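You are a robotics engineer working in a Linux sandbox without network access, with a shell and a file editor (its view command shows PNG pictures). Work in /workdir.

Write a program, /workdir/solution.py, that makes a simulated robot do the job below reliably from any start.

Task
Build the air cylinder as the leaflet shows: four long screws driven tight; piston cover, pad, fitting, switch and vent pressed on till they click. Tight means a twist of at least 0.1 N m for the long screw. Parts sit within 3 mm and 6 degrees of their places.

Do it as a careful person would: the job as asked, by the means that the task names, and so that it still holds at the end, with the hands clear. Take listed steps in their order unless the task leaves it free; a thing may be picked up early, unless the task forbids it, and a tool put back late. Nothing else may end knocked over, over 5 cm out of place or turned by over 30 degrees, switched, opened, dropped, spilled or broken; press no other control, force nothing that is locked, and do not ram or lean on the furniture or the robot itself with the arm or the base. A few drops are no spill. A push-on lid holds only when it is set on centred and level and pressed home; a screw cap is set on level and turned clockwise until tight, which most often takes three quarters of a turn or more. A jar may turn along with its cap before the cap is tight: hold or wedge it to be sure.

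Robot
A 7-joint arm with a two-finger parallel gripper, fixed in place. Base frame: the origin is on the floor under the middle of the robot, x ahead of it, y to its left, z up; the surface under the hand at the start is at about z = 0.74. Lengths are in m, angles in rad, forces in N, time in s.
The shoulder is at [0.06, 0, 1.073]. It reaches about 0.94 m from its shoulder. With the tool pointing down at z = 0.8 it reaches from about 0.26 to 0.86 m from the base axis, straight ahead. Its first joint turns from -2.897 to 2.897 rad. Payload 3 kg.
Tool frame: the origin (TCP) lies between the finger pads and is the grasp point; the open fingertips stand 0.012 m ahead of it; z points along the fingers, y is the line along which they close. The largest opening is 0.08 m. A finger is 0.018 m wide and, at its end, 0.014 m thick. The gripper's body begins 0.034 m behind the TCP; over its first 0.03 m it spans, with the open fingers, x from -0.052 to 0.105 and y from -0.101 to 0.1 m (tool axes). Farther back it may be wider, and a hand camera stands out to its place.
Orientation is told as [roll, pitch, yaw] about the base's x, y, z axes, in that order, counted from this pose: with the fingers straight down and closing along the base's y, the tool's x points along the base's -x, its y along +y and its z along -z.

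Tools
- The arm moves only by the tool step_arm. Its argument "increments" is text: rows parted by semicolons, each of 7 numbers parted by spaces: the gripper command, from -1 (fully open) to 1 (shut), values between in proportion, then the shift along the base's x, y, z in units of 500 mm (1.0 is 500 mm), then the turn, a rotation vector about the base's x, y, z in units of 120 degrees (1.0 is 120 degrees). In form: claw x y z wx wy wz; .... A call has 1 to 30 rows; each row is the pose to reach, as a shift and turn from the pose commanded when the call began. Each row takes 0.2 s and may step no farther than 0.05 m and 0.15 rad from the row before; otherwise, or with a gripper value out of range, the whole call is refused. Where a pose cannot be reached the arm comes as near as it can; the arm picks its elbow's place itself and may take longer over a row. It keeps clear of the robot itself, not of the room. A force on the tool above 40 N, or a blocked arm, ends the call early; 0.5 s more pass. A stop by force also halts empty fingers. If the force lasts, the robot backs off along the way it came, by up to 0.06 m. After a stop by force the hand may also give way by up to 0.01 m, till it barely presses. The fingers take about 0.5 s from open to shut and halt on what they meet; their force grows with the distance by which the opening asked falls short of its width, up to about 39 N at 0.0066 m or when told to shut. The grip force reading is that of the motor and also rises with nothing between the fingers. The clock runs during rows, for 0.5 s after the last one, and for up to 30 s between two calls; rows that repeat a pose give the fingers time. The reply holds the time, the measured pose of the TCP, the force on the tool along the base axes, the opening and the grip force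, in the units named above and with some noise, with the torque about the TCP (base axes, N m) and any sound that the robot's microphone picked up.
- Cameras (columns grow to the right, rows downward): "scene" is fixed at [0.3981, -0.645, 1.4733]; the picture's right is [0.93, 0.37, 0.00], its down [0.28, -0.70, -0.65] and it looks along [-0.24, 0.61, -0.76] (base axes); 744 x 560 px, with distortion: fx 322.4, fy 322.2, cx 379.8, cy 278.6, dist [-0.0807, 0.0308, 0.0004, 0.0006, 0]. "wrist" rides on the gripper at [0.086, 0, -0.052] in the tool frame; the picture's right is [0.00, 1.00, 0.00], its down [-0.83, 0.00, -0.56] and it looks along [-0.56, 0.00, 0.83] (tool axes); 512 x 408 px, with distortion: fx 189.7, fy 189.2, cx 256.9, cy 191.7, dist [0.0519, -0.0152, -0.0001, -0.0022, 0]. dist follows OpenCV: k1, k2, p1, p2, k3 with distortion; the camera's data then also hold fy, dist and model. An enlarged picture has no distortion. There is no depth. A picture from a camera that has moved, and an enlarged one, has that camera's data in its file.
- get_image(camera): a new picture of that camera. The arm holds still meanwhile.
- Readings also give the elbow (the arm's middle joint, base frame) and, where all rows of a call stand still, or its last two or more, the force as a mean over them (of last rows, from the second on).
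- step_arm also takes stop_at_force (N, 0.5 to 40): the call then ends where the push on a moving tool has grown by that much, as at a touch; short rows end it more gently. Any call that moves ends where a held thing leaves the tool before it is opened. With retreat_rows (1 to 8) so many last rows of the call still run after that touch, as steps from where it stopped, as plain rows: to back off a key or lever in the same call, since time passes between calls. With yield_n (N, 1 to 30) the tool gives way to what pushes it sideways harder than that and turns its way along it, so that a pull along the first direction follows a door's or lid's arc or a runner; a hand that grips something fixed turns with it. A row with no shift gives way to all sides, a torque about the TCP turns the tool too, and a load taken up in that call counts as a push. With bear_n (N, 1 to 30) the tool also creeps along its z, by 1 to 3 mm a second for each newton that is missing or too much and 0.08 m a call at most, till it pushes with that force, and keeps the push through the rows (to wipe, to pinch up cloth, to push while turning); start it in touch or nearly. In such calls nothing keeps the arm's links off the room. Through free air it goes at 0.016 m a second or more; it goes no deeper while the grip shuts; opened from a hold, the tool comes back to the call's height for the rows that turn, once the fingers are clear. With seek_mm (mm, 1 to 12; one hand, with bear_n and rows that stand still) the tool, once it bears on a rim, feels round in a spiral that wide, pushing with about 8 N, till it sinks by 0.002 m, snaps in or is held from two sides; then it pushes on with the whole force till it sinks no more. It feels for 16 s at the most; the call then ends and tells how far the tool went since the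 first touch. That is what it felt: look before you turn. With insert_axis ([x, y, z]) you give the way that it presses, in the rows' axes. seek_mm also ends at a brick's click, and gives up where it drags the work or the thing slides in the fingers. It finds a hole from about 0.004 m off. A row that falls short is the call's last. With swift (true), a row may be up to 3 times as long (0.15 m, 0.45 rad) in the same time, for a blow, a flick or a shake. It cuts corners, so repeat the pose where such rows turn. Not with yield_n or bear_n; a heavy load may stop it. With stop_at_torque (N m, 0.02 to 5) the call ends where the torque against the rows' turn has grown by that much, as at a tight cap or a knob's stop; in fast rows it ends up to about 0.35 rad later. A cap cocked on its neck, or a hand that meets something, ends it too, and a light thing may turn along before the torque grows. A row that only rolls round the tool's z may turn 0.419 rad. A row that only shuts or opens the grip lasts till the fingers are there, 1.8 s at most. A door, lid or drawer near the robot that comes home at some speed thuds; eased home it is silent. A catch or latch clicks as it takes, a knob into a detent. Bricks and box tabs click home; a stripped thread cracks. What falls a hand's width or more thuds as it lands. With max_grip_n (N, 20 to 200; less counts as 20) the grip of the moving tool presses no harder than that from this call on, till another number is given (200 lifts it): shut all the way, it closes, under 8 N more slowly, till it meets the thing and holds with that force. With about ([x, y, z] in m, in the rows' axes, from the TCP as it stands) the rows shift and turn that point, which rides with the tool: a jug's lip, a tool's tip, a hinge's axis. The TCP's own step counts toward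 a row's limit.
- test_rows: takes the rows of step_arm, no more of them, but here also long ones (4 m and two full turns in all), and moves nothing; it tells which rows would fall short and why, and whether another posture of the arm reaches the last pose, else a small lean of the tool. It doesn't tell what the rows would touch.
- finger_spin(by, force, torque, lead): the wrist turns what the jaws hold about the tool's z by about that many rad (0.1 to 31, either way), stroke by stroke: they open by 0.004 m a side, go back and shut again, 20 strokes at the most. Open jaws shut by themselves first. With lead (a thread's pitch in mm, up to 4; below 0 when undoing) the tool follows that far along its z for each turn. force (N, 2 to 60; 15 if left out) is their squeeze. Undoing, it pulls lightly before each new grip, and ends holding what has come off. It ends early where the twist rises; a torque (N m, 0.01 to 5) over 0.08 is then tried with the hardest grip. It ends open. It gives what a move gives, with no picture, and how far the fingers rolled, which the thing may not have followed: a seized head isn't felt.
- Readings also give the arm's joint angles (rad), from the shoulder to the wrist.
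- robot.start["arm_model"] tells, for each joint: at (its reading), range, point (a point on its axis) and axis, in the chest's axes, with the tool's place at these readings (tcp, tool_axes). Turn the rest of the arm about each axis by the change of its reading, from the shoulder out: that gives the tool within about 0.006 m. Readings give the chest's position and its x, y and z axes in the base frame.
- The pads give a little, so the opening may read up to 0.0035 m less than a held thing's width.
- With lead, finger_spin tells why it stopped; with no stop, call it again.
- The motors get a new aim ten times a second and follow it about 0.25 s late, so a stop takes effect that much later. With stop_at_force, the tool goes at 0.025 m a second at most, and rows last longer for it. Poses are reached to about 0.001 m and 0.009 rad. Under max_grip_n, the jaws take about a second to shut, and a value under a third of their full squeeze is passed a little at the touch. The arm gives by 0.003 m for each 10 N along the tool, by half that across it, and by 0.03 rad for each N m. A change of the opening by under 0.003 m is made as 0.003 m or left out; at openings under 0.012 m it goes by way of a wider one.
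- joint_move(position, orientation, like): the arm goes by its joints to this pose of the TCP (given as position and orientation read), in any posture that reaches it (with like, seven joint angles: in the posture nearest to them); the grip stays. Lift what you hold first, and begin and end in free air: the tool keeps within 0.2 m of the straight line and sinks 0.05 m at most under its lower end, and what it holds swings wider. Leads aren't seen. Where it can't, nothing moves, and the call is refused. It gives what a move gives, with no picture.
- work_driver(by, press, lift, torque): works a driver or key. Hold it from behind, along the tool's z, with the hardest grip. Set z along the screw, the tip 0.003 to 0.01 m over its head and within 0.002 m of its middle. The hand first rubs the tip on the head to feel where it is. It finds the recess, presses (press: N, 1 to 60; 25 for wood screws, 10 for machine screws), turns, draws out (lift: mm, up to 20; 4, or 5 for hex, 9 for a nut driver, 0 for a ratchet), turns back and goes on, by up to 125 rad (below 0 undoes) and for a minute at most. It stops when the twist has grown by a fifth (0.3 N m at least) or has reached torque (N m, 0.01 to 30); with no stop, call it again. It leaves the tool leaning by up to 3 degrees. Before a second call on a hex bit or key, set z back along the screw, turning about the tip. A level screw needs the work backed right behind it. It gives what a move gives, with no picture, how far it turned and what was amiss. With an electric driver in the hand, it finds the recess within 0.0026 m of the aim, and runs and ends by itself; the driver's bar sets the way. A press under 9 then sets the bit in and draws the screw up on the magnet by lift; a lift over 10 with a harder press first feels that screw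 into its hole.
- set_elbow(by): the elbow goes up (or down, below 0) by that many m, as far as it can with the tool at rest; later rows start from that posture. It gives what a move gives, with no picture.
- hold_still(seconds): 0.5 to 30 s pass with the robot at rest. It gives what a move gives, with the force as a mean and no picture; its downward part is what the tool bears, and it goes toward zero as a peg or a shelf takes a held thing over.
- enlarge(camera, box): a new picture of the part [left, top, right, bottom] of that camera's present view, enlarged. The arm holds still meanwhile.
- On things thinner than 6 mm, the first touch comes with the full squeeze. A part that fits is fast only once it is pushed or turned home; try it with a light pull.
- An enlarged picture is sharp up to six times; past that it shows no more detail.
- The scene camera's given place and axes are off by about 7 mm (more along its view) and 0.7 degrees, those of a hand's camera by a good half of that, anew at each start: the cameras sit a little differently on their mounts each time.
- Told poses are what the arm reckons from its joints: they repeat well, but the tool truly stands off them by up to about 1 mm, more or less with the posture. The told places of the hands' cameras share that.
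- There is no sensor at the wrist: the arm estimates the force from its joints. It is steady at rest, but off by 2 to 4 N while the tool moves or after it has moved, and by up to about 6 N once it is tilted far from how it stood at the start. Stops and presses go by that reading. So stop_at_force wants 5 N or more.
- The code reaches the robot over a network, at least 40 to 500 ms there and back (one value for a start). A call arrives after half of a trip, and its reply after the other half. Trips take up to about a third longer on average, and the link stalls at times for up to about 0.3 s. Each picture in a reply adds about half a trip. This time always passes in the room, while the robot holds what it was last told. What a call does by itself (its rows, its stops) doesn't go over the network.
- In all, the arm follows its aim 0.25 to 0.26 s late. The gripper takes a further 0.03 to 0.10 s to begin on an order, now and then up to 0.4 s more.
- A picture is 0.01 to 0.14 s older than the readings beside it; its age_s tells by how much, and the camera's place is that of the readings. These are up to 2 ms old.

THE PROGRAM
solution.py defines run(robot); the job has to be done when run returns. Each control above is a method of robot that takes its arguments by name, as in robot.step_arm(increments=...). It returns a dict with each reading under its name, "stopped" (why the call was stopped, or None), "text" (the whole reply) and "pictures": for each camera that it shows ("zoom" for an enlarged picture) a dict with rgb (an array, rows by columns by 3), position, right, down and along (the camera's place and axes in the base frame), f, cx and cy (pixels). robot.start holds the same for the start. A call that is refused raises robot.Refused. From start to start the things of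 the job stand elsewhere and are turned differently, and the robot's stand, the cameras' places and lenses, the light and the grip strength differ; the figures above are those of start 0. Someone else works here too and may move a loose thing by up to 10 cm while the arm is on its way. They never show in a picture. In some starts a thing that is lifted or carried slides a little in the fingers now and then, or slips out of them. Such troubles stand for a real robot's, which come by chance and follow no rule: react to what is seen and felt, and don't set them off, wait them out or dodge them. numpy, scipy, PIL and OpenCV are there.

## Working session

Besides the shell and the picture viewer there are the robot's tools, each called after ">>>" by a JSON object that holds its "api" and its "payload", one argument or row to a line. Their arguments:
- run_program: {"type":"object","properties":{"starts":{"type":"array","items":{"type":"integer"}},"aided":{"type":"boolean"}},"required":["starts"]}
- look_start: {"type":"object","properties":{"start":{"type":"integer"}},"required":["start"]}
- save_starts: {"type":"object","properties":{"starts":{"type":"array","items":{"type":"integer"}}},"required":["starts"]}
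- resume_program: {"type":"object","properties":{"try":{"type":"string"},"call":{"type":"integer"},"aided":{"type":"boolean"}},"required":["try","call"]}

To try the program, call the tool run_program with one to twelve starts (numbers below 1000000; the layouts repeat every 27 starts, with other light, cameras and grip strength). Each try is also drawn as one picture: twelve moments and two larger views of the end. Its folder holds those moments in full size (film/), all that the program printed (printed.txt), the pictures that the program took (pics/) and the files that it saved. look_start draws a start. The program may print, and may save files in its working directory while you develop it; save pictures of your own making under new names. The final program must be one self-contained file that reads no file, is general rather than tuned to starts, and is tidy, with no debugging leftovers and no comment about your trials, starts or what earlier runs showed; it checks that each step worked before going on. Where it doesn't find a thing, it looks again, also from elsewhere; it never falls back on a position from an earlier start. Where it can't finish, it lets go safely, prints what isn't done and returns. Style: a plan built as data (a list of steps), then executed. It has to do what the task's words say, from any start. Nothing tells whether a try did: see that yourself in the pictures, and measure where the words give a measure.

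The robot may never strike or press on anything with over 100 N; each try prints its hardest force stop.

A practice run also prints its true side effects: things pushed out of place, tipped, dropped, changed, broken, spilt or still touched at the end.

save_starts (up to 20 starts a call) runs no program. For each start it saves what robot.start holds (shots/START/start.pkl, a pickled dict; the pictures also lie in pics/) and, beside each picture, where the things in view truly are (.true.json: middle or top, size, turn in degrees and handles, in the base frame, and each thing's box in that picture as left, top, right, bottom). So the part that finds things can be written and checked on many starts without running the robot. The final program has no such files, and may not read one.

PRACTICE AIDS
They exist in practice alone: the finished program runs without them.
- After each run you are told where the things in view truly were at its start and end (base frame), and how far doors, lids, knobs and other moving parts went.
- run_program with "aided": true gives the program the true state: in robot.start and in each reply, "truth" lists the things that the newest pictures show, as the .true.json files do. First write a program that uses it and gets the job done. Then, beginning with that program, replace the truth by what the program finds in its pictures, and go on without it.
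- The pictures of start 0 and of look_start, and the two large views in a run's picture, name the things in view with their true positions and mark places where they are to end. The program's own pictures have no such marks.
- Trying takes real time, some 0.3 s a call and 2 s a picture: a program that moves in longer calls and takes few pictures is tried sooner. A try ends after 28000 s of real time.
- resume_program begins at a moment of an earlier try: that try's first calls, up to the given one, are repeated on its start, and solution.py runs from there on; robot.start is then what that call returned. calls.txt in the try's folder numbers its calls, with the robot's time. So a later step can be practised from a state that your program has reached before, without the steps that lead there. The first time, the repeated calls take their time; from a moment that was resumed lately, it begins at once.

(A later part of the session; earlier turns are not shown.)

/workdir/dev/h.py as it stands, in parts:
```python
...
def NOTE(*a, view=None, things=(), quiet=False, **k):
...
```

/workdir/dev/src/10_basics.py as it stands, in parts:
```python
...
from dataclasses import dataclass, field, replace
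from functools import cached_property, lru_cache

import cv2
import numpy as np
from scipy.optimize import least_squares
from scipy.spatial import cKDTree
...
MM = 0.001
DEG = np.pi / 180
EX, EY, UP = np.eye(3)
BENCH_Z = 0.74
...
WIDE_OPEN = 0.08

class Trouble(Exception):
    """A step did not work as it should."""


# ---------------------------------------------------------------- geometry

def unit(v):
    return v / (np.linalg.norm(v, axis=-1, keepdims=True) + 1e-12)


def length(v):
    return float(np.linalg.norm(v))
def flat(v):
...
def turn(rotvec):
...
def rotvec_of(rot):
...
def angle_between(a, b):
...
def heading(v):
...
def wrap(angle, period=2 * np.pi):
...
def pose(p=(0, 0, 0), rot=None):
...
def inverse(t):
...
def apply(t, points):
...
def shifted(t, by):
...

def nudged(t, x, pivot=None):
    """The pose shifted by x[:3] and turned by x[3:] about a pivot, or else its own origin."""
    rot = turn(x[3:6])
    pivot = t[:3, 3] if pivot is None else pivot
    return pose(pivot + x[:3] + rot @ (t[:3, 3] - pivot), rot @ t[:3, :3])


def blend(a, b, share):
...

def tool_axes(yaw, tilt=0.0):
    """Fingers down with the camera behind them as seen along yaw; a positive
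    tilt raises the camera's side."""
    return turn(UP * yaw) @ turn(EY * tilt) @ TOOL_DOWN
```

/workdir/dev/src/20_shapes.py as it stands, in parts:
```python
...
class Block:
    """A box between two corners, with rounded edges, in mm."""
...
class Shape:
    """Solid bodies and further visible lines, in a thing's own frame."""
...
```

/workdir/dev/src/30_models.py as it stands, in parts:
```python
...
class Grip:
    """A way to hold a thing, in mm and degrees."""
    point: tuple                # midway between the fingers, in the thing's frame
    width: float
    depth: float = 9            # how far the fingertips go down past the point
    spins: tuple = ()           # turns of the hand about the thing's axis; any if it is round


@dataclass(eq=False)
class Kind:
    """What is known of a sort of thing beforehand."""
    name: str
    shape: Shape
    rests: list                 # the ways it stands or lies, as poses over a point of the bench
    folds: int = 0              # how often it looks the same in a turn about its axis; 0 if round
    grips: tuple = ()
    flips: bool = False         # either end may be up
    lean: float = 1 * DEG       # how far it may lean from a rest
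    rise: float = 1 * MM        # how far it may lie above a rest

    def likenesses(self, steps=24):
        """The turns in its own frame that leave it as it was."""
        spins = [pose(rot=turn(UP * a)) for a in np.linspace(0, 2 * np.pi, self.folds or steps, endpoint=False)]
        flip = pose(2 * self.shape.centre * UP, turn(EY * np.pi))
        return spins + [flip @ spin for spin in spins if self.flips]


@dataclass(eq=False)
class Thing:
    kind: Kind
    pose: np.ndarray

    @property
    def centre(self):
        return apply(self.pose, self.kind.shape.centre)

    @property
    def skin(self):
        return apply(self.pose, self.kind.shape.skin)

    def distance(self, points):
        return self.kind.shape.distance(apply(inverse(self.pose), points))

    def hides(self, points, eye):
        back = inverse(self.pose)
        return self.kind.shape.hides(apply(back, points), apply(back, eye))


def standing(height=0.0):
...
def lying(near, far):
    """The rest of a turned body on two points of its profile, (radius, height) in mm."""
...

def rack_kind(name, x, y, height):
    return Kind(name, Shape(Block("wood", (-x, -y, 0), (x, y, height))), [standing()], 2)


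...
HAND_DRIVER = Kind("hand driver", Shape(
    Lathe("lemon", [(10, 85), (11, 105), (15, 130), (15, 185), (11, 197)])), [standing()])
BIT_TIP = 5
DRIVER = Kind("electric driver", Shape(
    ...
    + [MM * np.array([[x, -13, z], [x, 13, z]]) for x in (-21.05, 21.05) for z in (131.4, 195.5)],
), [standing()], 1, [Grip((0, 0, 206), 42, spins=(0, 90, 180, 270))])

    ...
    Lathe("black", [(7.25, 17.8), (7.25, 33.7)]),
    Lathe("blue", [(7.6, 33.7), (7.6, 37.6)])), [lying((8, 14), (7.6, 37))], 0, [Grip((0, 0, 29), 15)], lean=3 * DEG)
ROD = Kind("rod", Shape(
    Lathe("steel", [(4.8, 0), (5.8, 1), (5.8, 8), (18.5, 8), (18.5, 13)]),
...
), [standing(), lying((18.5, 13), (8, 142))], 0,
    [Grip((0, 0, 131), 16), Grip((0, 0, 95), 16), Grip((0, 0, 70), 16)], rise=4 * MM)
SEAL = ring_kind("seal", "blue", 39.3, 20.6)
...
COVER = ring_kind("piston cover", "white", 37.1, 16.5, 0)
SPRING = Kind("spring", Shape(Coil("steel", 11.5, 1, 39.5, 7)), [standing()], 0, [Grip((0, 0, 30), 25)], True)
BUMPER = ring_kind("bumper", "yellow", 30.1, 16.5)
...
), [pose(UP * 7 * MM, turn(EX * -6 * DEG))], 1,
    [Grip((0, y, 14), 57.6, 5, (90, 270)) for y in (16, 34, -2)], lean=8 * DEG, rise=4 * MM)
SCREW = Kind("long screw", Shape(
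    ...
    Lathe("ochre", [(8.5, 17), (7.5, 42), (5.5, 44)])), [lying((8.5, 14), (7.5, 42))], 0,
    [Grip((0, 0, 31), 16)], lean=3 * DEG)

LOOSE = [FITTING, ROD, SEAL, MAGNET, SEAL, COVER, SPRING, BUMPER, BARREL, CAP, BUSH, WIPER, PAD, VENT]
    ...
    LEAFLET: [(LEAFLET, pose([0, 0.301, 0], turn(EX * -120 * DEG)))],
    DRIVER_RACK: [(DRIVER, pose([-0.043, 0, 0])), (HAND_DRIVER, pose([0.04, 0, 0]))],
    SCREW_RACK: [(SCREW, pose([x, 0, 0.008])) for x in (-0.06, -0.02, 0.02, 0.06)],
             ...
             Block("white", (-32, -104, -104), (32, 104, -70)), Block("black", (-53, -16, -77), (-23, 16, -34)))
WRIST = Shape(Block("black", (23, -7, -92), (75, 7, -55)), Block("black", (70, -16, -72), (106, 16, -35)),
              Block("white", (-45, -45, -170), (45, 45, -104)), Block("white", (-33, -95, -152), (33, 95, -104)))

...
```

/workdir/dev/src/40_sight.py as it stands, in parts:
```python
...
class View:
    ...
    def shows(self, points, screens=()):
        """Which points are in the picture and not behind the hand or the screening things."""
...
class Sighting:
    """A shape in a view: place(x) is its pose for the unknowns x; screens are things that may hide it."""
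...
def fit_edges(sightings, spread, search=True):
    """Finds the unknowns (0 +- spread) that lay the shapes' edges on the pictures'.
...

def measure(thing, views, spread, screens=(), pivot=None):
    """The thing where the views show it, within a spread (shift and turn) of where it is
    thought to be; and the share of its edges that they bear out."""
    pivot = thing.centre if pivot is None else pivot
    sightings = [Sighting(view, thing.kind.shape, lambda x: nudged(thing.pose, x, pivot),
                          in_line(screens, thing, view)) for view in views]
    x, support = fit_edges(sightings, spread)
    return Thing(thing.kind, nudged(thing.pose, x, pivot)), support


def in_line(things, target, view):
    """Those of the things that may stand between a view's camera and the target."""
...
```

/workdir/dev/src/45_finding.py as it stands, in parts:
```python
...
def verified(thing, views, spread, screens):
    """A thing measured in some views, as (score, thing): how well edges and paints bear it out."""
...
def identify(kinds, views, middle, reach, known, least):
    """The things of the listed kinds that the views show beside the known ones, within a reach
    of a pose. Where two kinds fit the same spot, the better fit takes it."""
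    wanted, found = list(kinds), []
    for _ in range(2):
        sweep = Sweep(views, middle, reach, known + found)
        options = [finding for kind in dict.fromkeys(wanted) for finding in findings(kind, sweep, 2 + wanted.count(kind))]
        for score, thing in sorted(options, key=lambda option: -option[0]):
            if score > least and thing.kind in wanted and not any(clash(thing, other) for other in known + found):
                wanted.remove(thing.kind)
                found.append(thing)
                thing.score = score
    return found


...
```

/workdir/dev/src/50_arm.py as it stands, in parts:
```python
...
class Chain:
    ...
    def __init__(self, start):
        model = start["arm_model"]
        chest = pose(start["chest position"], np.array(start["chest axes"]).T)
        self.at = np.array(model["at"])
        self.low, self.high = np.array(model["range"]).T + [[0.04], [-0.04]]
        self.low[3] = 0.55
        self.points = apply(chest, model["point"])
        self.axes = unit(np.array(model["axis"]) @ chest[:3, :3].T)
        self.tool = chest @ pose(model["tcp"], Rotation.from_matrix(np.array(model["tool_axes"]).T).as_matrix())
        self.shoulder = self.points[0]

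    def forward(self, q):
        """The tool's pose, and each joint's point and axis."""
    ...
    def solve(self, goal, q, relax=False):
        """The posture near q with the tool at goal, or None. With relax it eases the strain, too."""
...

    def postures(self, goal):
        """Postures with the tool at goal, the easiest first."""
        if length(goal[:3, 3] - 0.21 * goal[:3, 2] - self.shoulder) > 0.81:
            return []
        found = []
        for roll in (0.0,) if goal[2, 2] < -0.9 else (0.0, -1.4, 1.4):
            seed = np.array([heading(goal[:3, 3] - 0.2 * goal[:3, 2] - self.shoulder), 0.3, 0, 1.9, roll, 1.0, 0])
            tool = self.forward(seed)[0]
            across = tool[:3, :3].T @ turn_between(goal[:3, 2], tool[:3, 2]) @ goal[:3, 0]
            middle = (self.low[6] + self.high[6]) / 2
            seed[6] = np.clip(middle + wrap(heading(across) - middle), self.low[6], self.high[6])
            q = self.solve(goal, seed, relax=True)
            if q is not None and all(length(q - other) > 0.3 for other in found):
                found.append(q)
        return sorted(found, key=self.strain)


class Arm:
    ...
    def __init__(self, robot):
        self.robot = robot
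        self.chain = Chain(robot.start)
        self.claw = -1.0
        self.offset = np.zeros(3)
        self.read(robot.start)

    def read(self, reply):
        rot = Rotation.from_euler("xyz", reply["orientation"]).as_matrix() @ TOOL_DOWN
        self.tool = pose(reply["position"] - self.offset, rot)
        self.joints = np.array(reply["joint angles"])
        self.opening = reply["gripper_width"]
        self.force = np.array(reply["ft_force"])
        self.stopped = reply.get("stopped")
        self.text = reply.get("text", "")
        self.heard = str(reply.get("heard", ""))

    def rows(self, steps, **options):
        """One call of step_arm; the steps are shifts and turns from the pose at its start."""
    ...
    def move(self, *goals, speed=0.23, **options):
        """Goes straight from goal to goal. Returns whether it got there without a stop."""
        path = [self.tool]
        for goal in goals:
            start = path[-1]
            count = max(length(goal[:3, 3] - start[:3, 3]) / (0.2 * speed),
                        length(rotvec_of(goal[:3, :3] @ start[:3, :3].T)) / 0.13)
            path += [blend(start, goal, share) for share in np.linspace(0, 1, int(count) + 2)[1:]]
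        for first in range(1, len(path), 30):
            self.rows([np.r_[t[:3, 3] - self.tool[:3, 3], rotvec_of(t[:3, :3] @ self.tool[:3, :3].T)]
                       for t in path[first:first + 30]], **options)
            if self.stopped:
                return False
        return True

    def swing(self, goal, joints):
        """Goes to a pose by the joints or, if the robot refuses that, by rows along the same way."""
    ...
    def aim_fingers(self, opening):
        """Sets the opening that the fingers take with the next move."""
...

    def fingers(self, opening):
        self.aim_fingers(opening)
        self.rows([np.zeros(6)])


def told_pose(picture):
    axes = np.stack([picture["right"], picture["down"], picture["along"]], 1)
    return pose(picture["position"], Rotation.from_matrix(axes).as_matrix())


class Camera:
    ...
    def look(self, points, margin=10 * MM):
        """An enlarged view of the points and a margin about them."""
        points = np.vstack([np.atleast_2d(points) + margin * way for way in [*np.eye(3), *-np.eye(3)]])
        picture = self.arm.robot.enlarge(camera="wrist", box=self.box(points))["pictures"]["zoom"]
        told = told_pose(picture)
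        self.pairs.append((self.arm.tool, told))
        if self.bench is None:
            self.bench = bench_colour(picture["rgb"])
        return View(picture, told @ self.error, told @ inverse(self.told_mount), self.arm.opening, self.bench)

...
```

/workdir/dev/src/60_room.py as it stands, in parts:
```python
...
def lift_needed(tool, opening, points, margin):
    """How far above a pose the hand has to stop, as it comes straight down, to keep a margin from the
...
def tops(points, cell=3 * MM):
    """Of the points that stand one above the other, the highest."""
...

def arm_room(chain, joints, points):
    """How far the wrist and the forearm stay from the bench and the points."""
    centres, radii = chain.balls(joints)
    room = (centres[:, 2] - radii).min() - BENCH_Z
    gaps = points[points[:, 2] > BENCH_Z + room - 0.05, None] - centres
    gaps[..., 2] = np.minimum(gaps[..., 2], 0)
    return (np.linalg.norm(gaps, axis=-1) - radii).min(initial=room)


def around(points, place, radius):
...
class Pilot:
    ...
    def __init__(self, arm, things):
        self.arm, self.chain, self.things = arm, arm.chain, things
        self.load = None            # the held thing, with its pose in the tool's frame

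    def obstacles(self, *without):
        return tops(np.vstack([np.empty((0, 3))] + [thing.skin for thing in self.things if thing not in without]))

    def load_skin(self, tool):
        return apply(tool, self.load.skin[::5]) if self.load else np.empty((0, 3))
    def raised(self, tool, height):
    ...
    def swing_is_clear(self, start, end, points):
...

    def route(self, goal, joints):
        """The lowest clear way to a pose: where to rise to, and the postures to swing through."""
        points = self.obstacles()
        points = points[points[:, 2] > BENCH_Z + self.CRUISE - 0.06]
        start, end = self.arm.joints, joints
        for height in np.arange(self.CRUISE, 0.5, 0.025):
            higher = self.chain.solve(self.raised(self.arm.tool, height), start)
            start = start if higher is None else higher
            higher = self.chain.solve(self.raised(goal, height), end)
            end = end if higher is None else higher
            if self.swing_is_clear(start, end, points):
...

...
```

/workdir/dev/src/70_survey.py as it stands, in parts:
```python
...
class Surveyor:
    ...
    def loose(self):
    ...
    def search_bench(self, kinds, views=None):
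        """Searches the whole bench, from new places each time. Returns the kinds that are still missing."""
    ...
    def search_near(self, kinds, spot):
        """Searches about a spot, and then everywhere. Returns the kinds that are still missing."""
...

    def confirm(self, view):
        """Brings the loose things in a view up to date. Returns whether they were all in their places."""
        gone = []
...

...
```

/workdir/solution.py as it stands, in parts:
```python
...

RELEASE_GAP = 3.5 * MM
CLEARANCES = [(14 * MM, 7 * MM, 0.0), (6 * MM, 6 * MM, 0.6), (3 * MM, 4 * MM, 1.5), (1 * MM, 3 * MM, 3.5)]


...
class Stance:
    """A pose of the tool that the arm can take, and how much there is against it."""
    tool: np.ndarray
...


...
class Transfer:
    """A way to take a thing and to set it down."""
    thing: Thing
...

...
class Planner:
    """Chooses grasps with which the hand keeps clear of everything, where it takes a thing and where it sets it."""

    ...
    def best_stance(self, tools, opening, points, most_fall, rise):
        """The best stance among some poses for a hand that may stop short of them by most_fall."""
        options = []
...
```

```bash
cd /workdir; cp -r dev/src dev/src_draft; python3 - <<'E'
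import re
def sub(f,a,b,n=1):
    s=open(f).read(); assert s.count(a)>=1,(f,a); open(f,'w').write(s.replace(a,b) if n==0 else s.replace(a,b,n))
m='dev/src/30_models.py'
sub(m,'''    spins: tuple = ()           # turns of the hand about the thing's axis; any if it is round
''','''    spins: tuple = ()           # turns of the hand about the thing's axis; any if it is round
    most_tilt: float = 43       # how far the fingers may slant
''')
sub(m,'''    rise: float = 1 * MM        # how far it may lie above a rest

    def likenesses(self, steps=24):
        """The turns in its own frame that leave it as it was."""
        spins = [pose(rot=turn(UP * a)) for a in np.linspace(0, 2 * np.pi, self.folds or steps, endpoint=False)]
        flip = pose(2 * self.shape.centre * UP, turn(EY * np.pi))
        return spins + [flip @ spin for spin in spins if self.flips]
''','''    rise: float = 1 * MM        # how far it may lie above a rest
    phases: int = 1             # how many turns about its axis to try in a picture

    def likenesses(self, steps=24):
        """The turns in its own frame that leave it as it was."""
        spins = spins_of(self.folds or steps)
        flip = pose(2 * self.shape.centre * UP, turn(EY * np.pi))
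        return spins + [flip @ spin for spin in spins if self.flips]
''')
sub(m,'''    def distance(self, points):
        return self.kind.shape.distance''','''    @property
    def upright(self):
        return abs(self.pose[2, 2]) > 0.7

    @property
    def yaw(self):
        return heading(self.pose[:3, 0]) * bool(self.kind.folds) if self.upright else heading(self.pose[:3, 2])

    def distance(self, points):
        return self.kind.shape.distance''')
sub(m,'''def rack_kind(name, x, y, height):
    return Kind(name, Shape(Block("wood", (-x, -y, 0), (x, y, height))), [standing()], 2)
''','''def rack_kind(name, x, y, height):
    return Kind(name, Shape(Block("wood", (-x, -y, 0), (x, y, height))), [standing()], 2)
''')
sub(m,'BIT_TIP = 5','BIT_TIP = 7')
sub(m,'[Grip((0, 0, 206), 42, spins=(0, 90, 180, 270))]','[Grip((0, 0, 206), 42, spins=(0, 180, 270), most_tilt=3)]')
sub(m,'[lying((8, 14), (7.6, 37))], 0, [Grip((0, 0, 29), 15)], lean=3 * DEG)','[lying((8, 14), (7.6, 37))], 0,\n    [Grip((0, 0, 29), 15), Grip((0, 0, 34), 15), Grip((0, 0, 15), 17.4)], lean=3 * DEG)')
sub(m,'[Grip((0, 0, 131), 16), Grip((0, 0, 95), 16), Grip((0, 0, 70), 16)], rise=4 * MM)','[Grip((0, 0, z), 16) for z in (131, 95, 70, 52)] + [Grip((0, 0, 29), 20)], rise=4 * MM)')
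sub(m,'[standing()], 0, [Grip((0, 0, 30), 25)], True)','[standing()], 0, [Grip((0, 0, 30), 25)], True,\n              phases=5)')
sub(m,'for y in (16, 34, -2)]','for y in (16, 34, -2, 48, -17)]')
sub(m,'[Grip((0, 0, 31), 16)], lean=3 * DEG)','[Grip((0, 0, 31), 16), Grip((0, 0, 37), 15.5), Grip((0, 0, 15), 18.6)], lean=3 * DEG)')
sub(m,'''WRIST = Shape(Block("black", (23, -7, -92), (75, 7, -55)), Block("black", (70, -16, -72), (106, 16, -35)),
''','''WRIST = Shape(Block("black", (23, -7, -92), (75, 7, -55)), Block("black", (68, -16, -70), (91, 16, -34)),
              Block("black", (91, -16, -66), (98, 16, -38)), Block("black", (98, -16, -62), (105, 16, -46)),
''')
sub(m,'pose([-0.043, 0, 0])), (HAND_DRIVER, pose([0.04, 0, 0]))','pose([-0.0425, 0, 0])), (HAND_DRIVER, pose([0.0425, 0, 0]))')
b='dev/src/10_basics.py'
sub(b,'''class Trouble(Exception):
    """A step did not work as it should."""
''','''class Trouble(Exception):
    """A step did not work as it should."""


class Lost(Trouble):
    """A part has gone astray near the hand."""

    def __init__(self, kind):
        super().__init__(f"the {kind.name} has gone astray")
        self.kind = kind
''')
sub(b,'''def tool_axes(''','''def spins_of(count):
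    """Evenly spaced turns about z, as poses."""
    return [pose(rot=turn(UP * angle)) for angle in np.linspace(0, 2 * np.pi, count, endpoint=False)]


def tool_axes(''')
s='dev/src/40_sight.py'
sub(s,'''    pivot = thing.centre if pivot is None else pivot
    sightings = [Sighting(view, thing.kind.shape, lambda x: nudged(thing.pose, x, pivot),
                          in_line(screens, thing, view)) for view in views]
    x, support = fit_edges(sightings, spread)
    return Thing(thing.kind, nudged(thing.pose, x, pivot)), support
''','''    fits = []
    for spin in spins_of(thing.kind.phases):
        def place(x):
            return nudged(thing.pose @ spin, frame @ np.reshape(x, (2, 3)).T, thing.centre)
        x, support = fit_edges([Sighting(view, thing.kind.shape, place, in_line(screens, thing, view))
                                for view in views], spread)
        fits.append((Thing(thing.kind, place(x)), support))
    return max(fits, key=lambda fit: fit[1])
''')
t=open(s).read()
t=t.replace('''def measure(thing, views, spread, screens=(), pivot=None):
    """The thing where the views show it, within a spread (shift and turn) of where it is
    thought to be; and the share of its edges that they bear out."""
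    fits = []
    for spin in spins_of(thing.kind.phases):
        def place(x):
            return nudged(thing.pose @ spin, frame @ np.reshape(x, (2, 3)).T, thing.centre)
''','''def measure(thing, views, spread, screens=(), frame=None):
    """The thing where the views show it, and the share of its edges that they bear out. The spread is
    that of its shift along and turn about a frame's axes, or else the base's axes at its centre."""
    frame = pose(thing.centre) if frame is None else frame
    fits = []
    for spin in spins_of(thing.kind.phases):
        def place(x, within=inverse(frame) @ thing.pose @ spin):
            return frame @ pose(x[:3], turn(x[3:])) @ within

''')
open(s,'w').write(t)
sub('dev/src/45_finding.py','''                thing.score = score
''','''                NOTE("  found", thing.kind.name, score=score, at=thing.centre / MM)
''')
a='dev/src/50_arm.py'
sub(a,'self.low[3] = 0.55','self.low[3] = 0.5')
sub(a,'''        self.offset = np.zeros(3)
''','''        self.offset = np.zeros(3)
        self.sounds = ""            # what the microphone has picked up since this was last emptied
''')
sub(a,'''        self.text = reply.get("text", "")
        self.heard = str(reply.get("heard", ""))
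''','''        self.sounds += f" {reply.get('heard', '')}"
''')
sub(a,'''        """Goes straight from goal to goal. Returns whether it got there without a stop."""
        path = [self.tool]
        for goal in goals:
            start = path[-1]
            count = max(length(goal[:3, 3] - start[:3, 3]) / (0.2 * speed),
                        length(rotvec_of(goal[:3, :3] @ start[:3, :3].T)) / 0.13)
            path += [blend(start, goal, share) for share in np.linspace(0, 1, int(count) + 2)[1:]]
''','''        """Goes straight from goal to goal, at one speed or one for each. Returns whether it got there."""
        path = [self.tool]
        for goal, pace in zip(goals, np.broadcast_to(speed, len(goals))):
            start = path[-1]
            count = max(length(goal[:3, 3] - start[:3, 3]) / (0.2 * pace),
                        length(rotvec_of(goal[:3, :3] @ start[:3, :3].T)) / 0.13)
            path += [blend(start, goal, share) for share in np.linspace(0, 1, int(count + 1.98))[1:]]
''')
sub(a,'''    def fingers(self, opening):
        self.aim_fingers(opening)
        self.rows([np.zeros(6)])
''','''    def fingers(self, opening):
        self.aim_fingers(opening)
        self.rows([np.zeros(6)])

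    def work_driver(self):
        """Drives the screw under the driver's tip. Returns whether that ended with the twist grown."""
        self.read(self.robot.work_driver(by=125, press=10, lift=4))
        return "twist" in str(self.stopped)
''')
sub(a,'''        self.pairs.append((self.arm.tool, told))
''','''        self.pairs.append((self.arm.tool, told))
''')
r='dev/src/60_room.py'
sub(r,'''def arm_room(''','''def obstacles(things, *without):
    return tops(np.vstack([np.empty((0, 3))] + [thing.skin for thing in things if thing not in without]))


def arm_room(''')
sub(r,'''    def obstacles(self, *without):
        return tops(np.vstack([np.empty((0, 3))] + [thing.skin for thing in self.things if thing not in without]))

''','')
t=open(r).read()
t=t[:t.index('    def route(self')]+'''    def route(self, goal, joints, points):
        """The lowest clear way to a pose: where to rise to, and the postures to swing through."""
        points = points[points[:, 2] > BENCH_Z + self.CRUISE - 0.06]
        start, end = self.arm.joints, joints
        for height in np.arange(self.CRUISE, 0.5, 0.025):
            higher = self.chain.solve(self.raised(self.arm.tool, height), start)
            start = start if higher is None else higher
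            higher = self.chain.solve(self.raised(goal, height), end)
            end = end if higher is None else higher
            if self.swing_is_clear(start, end, points):
                return self.chain.forward(start)[0], self.legs(start, end)
        raise Trouble("there is no clear way for the arm")

    def require(self, arrived):
        if not arrived:
            raise Trouble(f"the arm was stopped on its way ({self.arm.stopped})")

    def travel(self, goal, joints):
        """Up, across and straight down to a pose; slowly where the hand passes close by something."""
        arm, points = self.arm, obstacles(self.things)
        apart = inverse(goal) @ at_height(arm.tool, goal[2, 3])
        if length(apart[:3, 3]) > 12 * MM or length(rotvec_of(apart[:3, :3])) > 8 * DEG:
            top, legs = self.route(goal, joints, points)
            self.require(top[2, 3] < arm.tool[2, 3] + 3 * MM or arm.move(top))
            for leg in legs:
                self.require(arm.swing(self.chain.forward(leg)[0], leg))
            if arm.tool[2, 3] < goal[2, 3] + 3 * MM:
                return
        level = max(arm.tool[2, 3], goal[2, 3])
        tight = goal[2, 3] + lift_needed(goal, arm.opening, around(points, goal[:3, 3], 0.2), 10 * MM)
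        self.require(arm.move(at_height(arm.tool, level), at_height(goal, level), at_height(goal, min(tight, level)),
                              goal, speed=[0.1, 0.1, 0.23, 0.05]))
'''
open(r,'w').write(t)
sub(b,'''def nudged(''','''def at_height(t, z):
    return shifted(t, UP * (z - t[2, 3]))


def nudged(''')
v='dev/src/70_survey.py'
t=open(v).read()
t=t[:t.index('    def confirm(self')]+'''    def confirm(self, things, views, spread):
        """Measures things anew in some views, and searches for those that aren't there any more."""
        gone = []
        for thing in things:
            score, seen = verified(thing, views, spread, self.others(thing))
            NOTE("  confirm", thing.kind.name, score=score, shift=(seen.centre - thing.centre) / MM, view=views[-1] if len(views) > 1 or score < 0.15 else None, things=[seen])
            if score > 0.13:
                thing.pose = seen.pose
            else:
                gone.append(thing)
        for thing in gone:
            self.things.remove(thing)
        if gone:
            self.search_near([thing.kind for thing in gone], gone[0].centre)
        for thing in gone:
            for found in self.loose():
                if found.kind is thing.kind and length(found.centre - thing.centre) < 5 * MM:
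                    thing.pose, self.things[self.things.index(found)] = found.pose, thing

    def review(self, view):
        """Brings the loose things that a view shows well up to date."""
        shown = [thing for thing in self.loose() if view.shows(
            thing.skin[thing.skin[:, 2] > thing.centre[2]], in_line(self.others(thing), thing, view)).mean() > 0.7]
        self.confirm(shown, [view], [2 * MM, 2 * MM, 0.3 * MM, 0.01, 0.01, 0.03])

    def at_hand(self, kind):
        """The loose things of a kind; they are searched for if none is known."""
        if not any(thing.kind is kind for thing in self.loose()) and self.search_bench([kind]):
            raise Trouble(f"the {kind.name} is not to be seen")
        return [thing for thing in self.loose() if thing.kind is kind]
'''
open(v,'w').write(t)
E
cat > dev/src/80_grasp.py <<'E'


# ---------------------------------------------------------------- planning a grasp

RELEASE_GAP = 3.5 * MM
# The room kept round the hand, the gap between each open finger and the thing, and the cost of so little room.
CLEARANCES = [(14 * MM, 7 * MM, 0.0), (6 * MM, 6 * MM, 0.6), (3 * MM, 4 * MM, 1.5), (1 * MM, 3 * MM, 3.5)]
ROOMY = CLEARANCES[:-1]
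SKEWS = np.array([15, -15, 30, -30, 45, -45]) * DEG


@dataclass
class Seat:
    """Where a thing is to go."""
    poses: list                 # any of these will do
    most_fall: float            # how far it may slide down to there by itself
    mouth: float = BENCH_Z      # the height of the rim or pin that guides it
    work: tuple = ()            # the things by which the camera aims


@dataclass
class Grasp:
    """A way to put the fingers round a thing."""
    grip: Grip
    tool: np.ndarray
    hold: np.ndarray            # the thing's pose in the tool's frame once the fingers are shut
    span: float                 # the width that the open fingers have to clear
    cost: float


@dataclass
class Stance:
    """A pose of the tool that the arm can take, and how much there is against it."""
    tool: np.ndarray
    joints: np.ndarray
    cost: float
    opening: float
    fall: float = 0.0           # how far above its seat the held thing has to be let go


@dataclass
class Transfer:
    """A way to take a thing and to set it down."""
    thing: Thing
    grasp: Grasp
    pick: Stance
    place: Stance

    @property
    def cost(self):
        return self.pick.cost + self.place.cost


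def levelled(thing):
    """A thing's pose without a lean that is too slight to be real."""
    if angle_between(thing.pose[:3, 2], UP) > 2.5 * DEG:
        return thing.pose
    return nudged(thing.pose, np.r_[0, 0, 0, np.cross(thing.pose[:3, 2], UP)], thing.centre)


def grasps(thing, yaw, skews):
    """The ways to put the fingers round a thing from above, beginning at a yaw if it stands and is round.
    Fingers that come askew turn the thing into line as they shut."""
    rest = levelled(thing)
    first = heading(turn(UP * yaw)[:, 0] @ rest[:3, :3] if thing.upright else rest[2, :3])
    for rank, grip in enumerate(thing.kind.grips):
        point = apply(rest, np.array(grip.point) * MM)
        spins = np.array(grip.spins) * DEG if grip.spins else first + np.arange(0, 360, 15 if thing.upright else 180) * DEG
        for skew, spin in product(skews, spins):
            turned = nudged(rest, [0, 0, 0, 0, 0, skew], point) @ pose(rot=turn(UP * spin * (not grip.spins)))
            facing = turned[:3, :3] @ turn(UP * spin * bool(grip.spins))
            span = (grip.width / np.cos(skew) + 20 * abs(np.tan(skew))) * MM
            for rot in facing @ TILTS:
                if rot[2, 2] < -np.cos(grip.most_tilt * DEG) and abs(rot[2, 1]) < 0.4:
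                    tips = 12 * MM * rot[2, 2] - 9 * MM * abs(rot[2, 0])
                    tool = at_height(pose(point - 3 * MM * rot[:, 2], rot), point[2] - grip.depth * MM - tips)
                    yield Grasp(grip, tool, inverse(tool) @ turned, span, 0.3 * rank + 2 * (1 + rot[2, 2]) + 4 * abs(skew))


TILTS = np.array([tool_axes(0, tilt * DEG) for tilt in range(-180, 180, 5)])


def is_covered(thing, things):
    """Whether another loose thing lies on a thing."""
    lifted = np.vstack([thing.skin + UP * lift for lift in (8 * MM, 16 * MM)])
    return any(other is not thing and other.kind.grips and other.centre[2] > thing.centre[2] + 2 * MM
               and other.distance(lifted).min() < -2 * MM for other in things)


class Planner:
    """Chooses grasps with which the hand keeps clear of everything, where it takes a thing and where it sets it."""

    def __init__(self, chain, things):
        self.chain, self.things = chain, things
        self.veer = 0.0             # the yaw liked best, counted from the line from the shoulder to the tool

    def liked_yaw(self, place):
        return heading(place - self.chain.shoulder) + self.veer

    def wryness(self, tool):
        return 0.12 * abs(wrap(heading(tool[:3, 1]) - np.pi / 2 - self.liked_yaw(tool[:3, 3])))

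    def stance(self, tool, cost, opening, points, fall=0.0):
        """The stance at a pose from which the tool can also go straight up; None if there is none."""
        for joints in self.chain.postures(tool):
            room = arm_room(self.chain, joints, points)
            higher = self.chain.solve(shifted(tool, UP * HEADROOM), joints)
            if room > 12 * MM and higher is not None and np.abs(higher - joints).max() < 1.2:
                strain = max(self.chain.strain(joints), self.chain.strain(higher))
                return Stance(tool, joints, cost + 1.5 * strain + max(0.0, 2 - room / 0.02), opening, fall)
        return None

    def best_stance(self, tools, opening, points, most_fall):
        """The best stance among some poses for a hand that may stop short of them by most_fall."""
        options = []
        for tool in tools:
            near, falls = around(points, tool[:3, 3], 0.2), []
            for margin, _, cost in reversed(CLEARANCES):
                fall = lift_needed(tool, opening, near, margin)
                if fall > most_fall:
                    break
                falls.append((cost + fall / 0.03 + self.wryness(tool), fall, shifted(tool, UP * fall)))
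            options += sorted(falls, key=itemgetter(0))[:1]
        best = None
        for cost, fall, tool in sorted(options, key=itemgetter(0)):
            if best and best.cost < cost + 0.25:
                break
            stance = self.stance(tool, cost, opening, points, fall)
            best = stance if stance and (not best or stance.cost < best.cost) else best
        return best

    def place(self, grip, hold, seat, points):
        """The best stance for setting a held thing in a seat, or None."""
        tools = [tool for tool in np.array(seat.poses) @ inverse(hold) if tool[2, 2] < 0.1]
        return self.best_stance(tools, grip.width * MM + 2 * RELEASE_GAP, points, max(0.0, seat.most_fall - 1.5 * MM))

    def pushing(self, thing, opening):
        """The best stance with the fingertips on a thing's top."""
        top = flat(thing.centre) + UP * thing.skin[:, 2].max()
        for tilts in [0], [-30, 30], [-62, -70, 78]:
            tools = [pose(top, tool_axes(yaw * DEG, tilt * DEG)) @ pose([9 * MM * np.sign(tilt), 0, -12 * MM])
                     for yaw, tilt in product(range(0, 360, 15), tilts)]
            stance = self.best_stance(tools, opening, obstacles(self.things, thing), 0.0)
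            if stance:
                return stance
        raise Trouble(f"the fingers cannot get at the top of the {thing.kind.name}")

    def picks(self, thing, points, clearances, skews):
        """The grasps that keep clear of the points, the best first, each with the opening for it."""
        near, own = around(points, thing.centre, 0.2 + thing.kind.shape.radius), tops(thing.skin)

        def fitted(grasp, margin, gap, cost):
            opening = min(grasp.span + 2 * gap, WIDE_OPEN)
            lift = lift_needed(grasp.tool, opening, near, margin)
            if lift < (grasp.grip.depth - 2) * MM:
                lift = max(lift, lift_needed(grasp.tool, opening, own, 0.3 * MM))
            if lift < (grasp.grip.depth - 2) * MM:
                tool = shifted(grasp.tool, UP * lift)
                return replace(grasp, tool=tool, hold=inverse(tool) @ grasp.tool @ grasp.hold,
                               cost=grasp.cost + cost + lift / 0.01), opening
            return None

        queue = [(grasp.cost + self.wryness(grasp.tool), number, grasp, None)
                 for number, grasp in enumerate(grasps(thing, self.liked_yaw(thing.centre), skews))]
        heapify(queue)
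        while queue:
            cost, number, grasp, opening = heappop(queue)
            if opening:
                yield grasp, opening
            elif grasp.span < WIDE_OPEN - 5 * MM and self.chain.may_reach(grasp.tool) and fitted(grasp, *clearances[-1]):
                grasp, opening = next(filter(None, (fitted(replace(grasp, cost=cost), *room) for room in clearances)))
                heappush(queue, (grasp.cost, number, grasp, opening))

    def transfer(self, thing, seat, scene, clearances=CLEARANCES, skews=(0.0,)):
        """The best way to bring a thing to a seat among the things of a scene, or None."""
        points, places, best = obstacles(scene, thing), {}, None
        for grasp, opening in [] if is_covered(thing, scene) else self.picks(thing, points, clearances, skews):
            grip, hold = grasp.grip, grasp.hold
            if best and grasp.cost + min(place.cost for _, place in places.values() if place) + 0.25 > best.cost + 0.5:
                break
            key = (grip, *np.round(hold[:3, 3] / (2 * MM)), *np.round(hold[:3, :3].ravel() * 30))
            if key not in places:
                places[key] = hold, self.place(grip, hold, seat, points)
            like, place = places[key]
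            if place and (not best or grasp.cost + place.cost + 0.25 < best.cost):
                pick = self.stance(grasp.tool, grasp.cost, opening, points)
                if pick and (not best or pick.cost + place.cost < best.cost):
                    best = Transfer(thing, grasp, pick, replace(place, tool=place.tool @ like @ inverse(hold)))
        return best

    def best_transfer(self, things, seat, scene, clearances=CLEARANCES):
        """The best way to bring any one of some things to a seat, or None."""
        transfers = [self.transfer(thing, seat, scene, clearances) for thing in things]
        return min(filter(None, transfers), key=attrgetter("cost"), default=None)

    def free_spots(self, thing, scene):
        """Places for a thing on the bench, in easy reach and clear of everything; the roomiest first."""
        points = obstacles(dict.fromkeys(self.things + scene))[::3]
        outline = cv2.convexHull(points[:, :2].astype(np.float32))
        spots = np.array([flat(self.chain.shoulder) + reach * turn(UP * yaw)[:, 0] + UP * BENCH_Z
                          for reach in np.arange(0.44, 0.73, 0.02) for yaw in np.arange(-np.pi, np.pi, 0.035)])
        spots = spots[[cv2.pointPolygonTest(outline, tuple(spot[:2]), True) > 0.04 for spot in spots]]
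        shadows = np.minimum(1.5 * (points[:, 2] - BENCH_Z), 0.1)
        rooms = np.array([(np.linalg.norm(points[:, :2] - spot[:2], axis=1) - shadows).min() for spot in spots])
        for _ in range(6):
            spot = spots[rooms.argmax()]
            rooms[np.linalg.norm(spots - spot, axis=1) < 0.06] = -1
            yield spot

    def way_aside(self, thing, scene, skews, seat=None):
        """A transfer to a free spot; with a seat, to one from which it can later go there. None if there is none."""
        kind, others = thing.kind, obstacles(self.things, thing)
        if is_covered(thing, self.things) or not any(self.picks(thing, others, CLEARANCES, skews)):
            return None
        rest = min(kind.rests, key=lambda rest: abs(rest[2, 2] - thing.pose[2, 2]))
        rest = shifted(rest, -flat(apply(rest, kind.shape.centre)))
        scene = [other for other in scene if other is not thing]
        for spot in self.free_spots(thing, scene):
            laid = [Thing(kind, pose(spot) @ spin @ rest) for spin in spins_of(8)]
            laid = [there for there in laid if there.distance(around(others, spot, 0.2) * [1, 1, 0] + UP * there.centre[2])
                    .min(initial=1) > 0.015]
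            if seat:
                later = [self.transfer(there, seat, scene, ROOMY) for there in laid[:8 if kind.folds or not thing.upright else 1]]
                least = min((way.cost for way in later if way), default=0)
                laid = [there for there, way in zip(laid, cycle(later)) if way and way.cost < least + 1]
            poses = [there.pose @ spin for there in laid for spin in spins_of(kind.folds or 2)]
            transfer = poses and self.transfer(thing, Seat(poses, 5 * MM), self.things, skews=skews)
            if transfer:
                return transfer
        return None

    def remedy(self, thing, seat, scene, loose):
        """A transfer of a thing, or of a loose neighbour, after which the thing can go to a seat. Or None."""
        def is_free_without(*others):
            return self.transfer(thing, seat, [other for other in scene if other not in others], ROOMY)

        near = [other for other in loose if other in scene and other is not thing and other.kind in LOOSE]
        near = sorted((other for other in near if other.distance(thing.skin).min() < 0.12),
                      key=lambda other: other.distance(thing.skin).min())
        blockers = []
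        if near and is_free_without(*near):
            blockers = [other for other in near if is_free_without(other)] or near[:1]
        for skews in [0.0], SKEWS:
            ways = [self.way_aside(thing, scene, skews, seat)] + [self.way_aside(other, scene, skews) for other in blockers]
            if any(ways):
                return min(filter(None, ways), key=attrgetter("cost"))
        return None
E
python3 - <<'E'
def sub(f,a,b,n=1):
    s=open(f).read(); assert s.count(a)>=1,(f,a); open(f,'w').write(s.replace(a,b,n))
sub('/workdir/dev/src/10_basics.py','''from functools import cached_property, lru_cache
''','''from functools import cached_property, lru_cache
from heapq import heapify, heappop, heappush
from itertools import cycle, product
from operator import attrgetter, itemgetter
''')
sub('/workdir/dev/src/80_grasp.py','RELEASE_GAP = 3.5 * MM\n','RELEASE_GAP = 3.5 * MM\nHEADROOM = 0.12\n')
sub('/workdir/dev/src/50_arm.py','''    def postures(self, goal):
        """Postures with the tool at goal, the easiest first."""
        if length(goal[:3, 3] - 0.21 * goal[:3, 2] - self.shoulder) > 0.81:
''','''    def may_reach(self, goal):
        return length(goal[:3, 3] - 0.21 * goal[:3, 2] - self.shoulder) < 0.81

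    def postures(self, goal):
        """Postures with the tool at goal, the easiest first."""
        if not self.may_reach(goal):
''')
E
```

```text
(no output)
```

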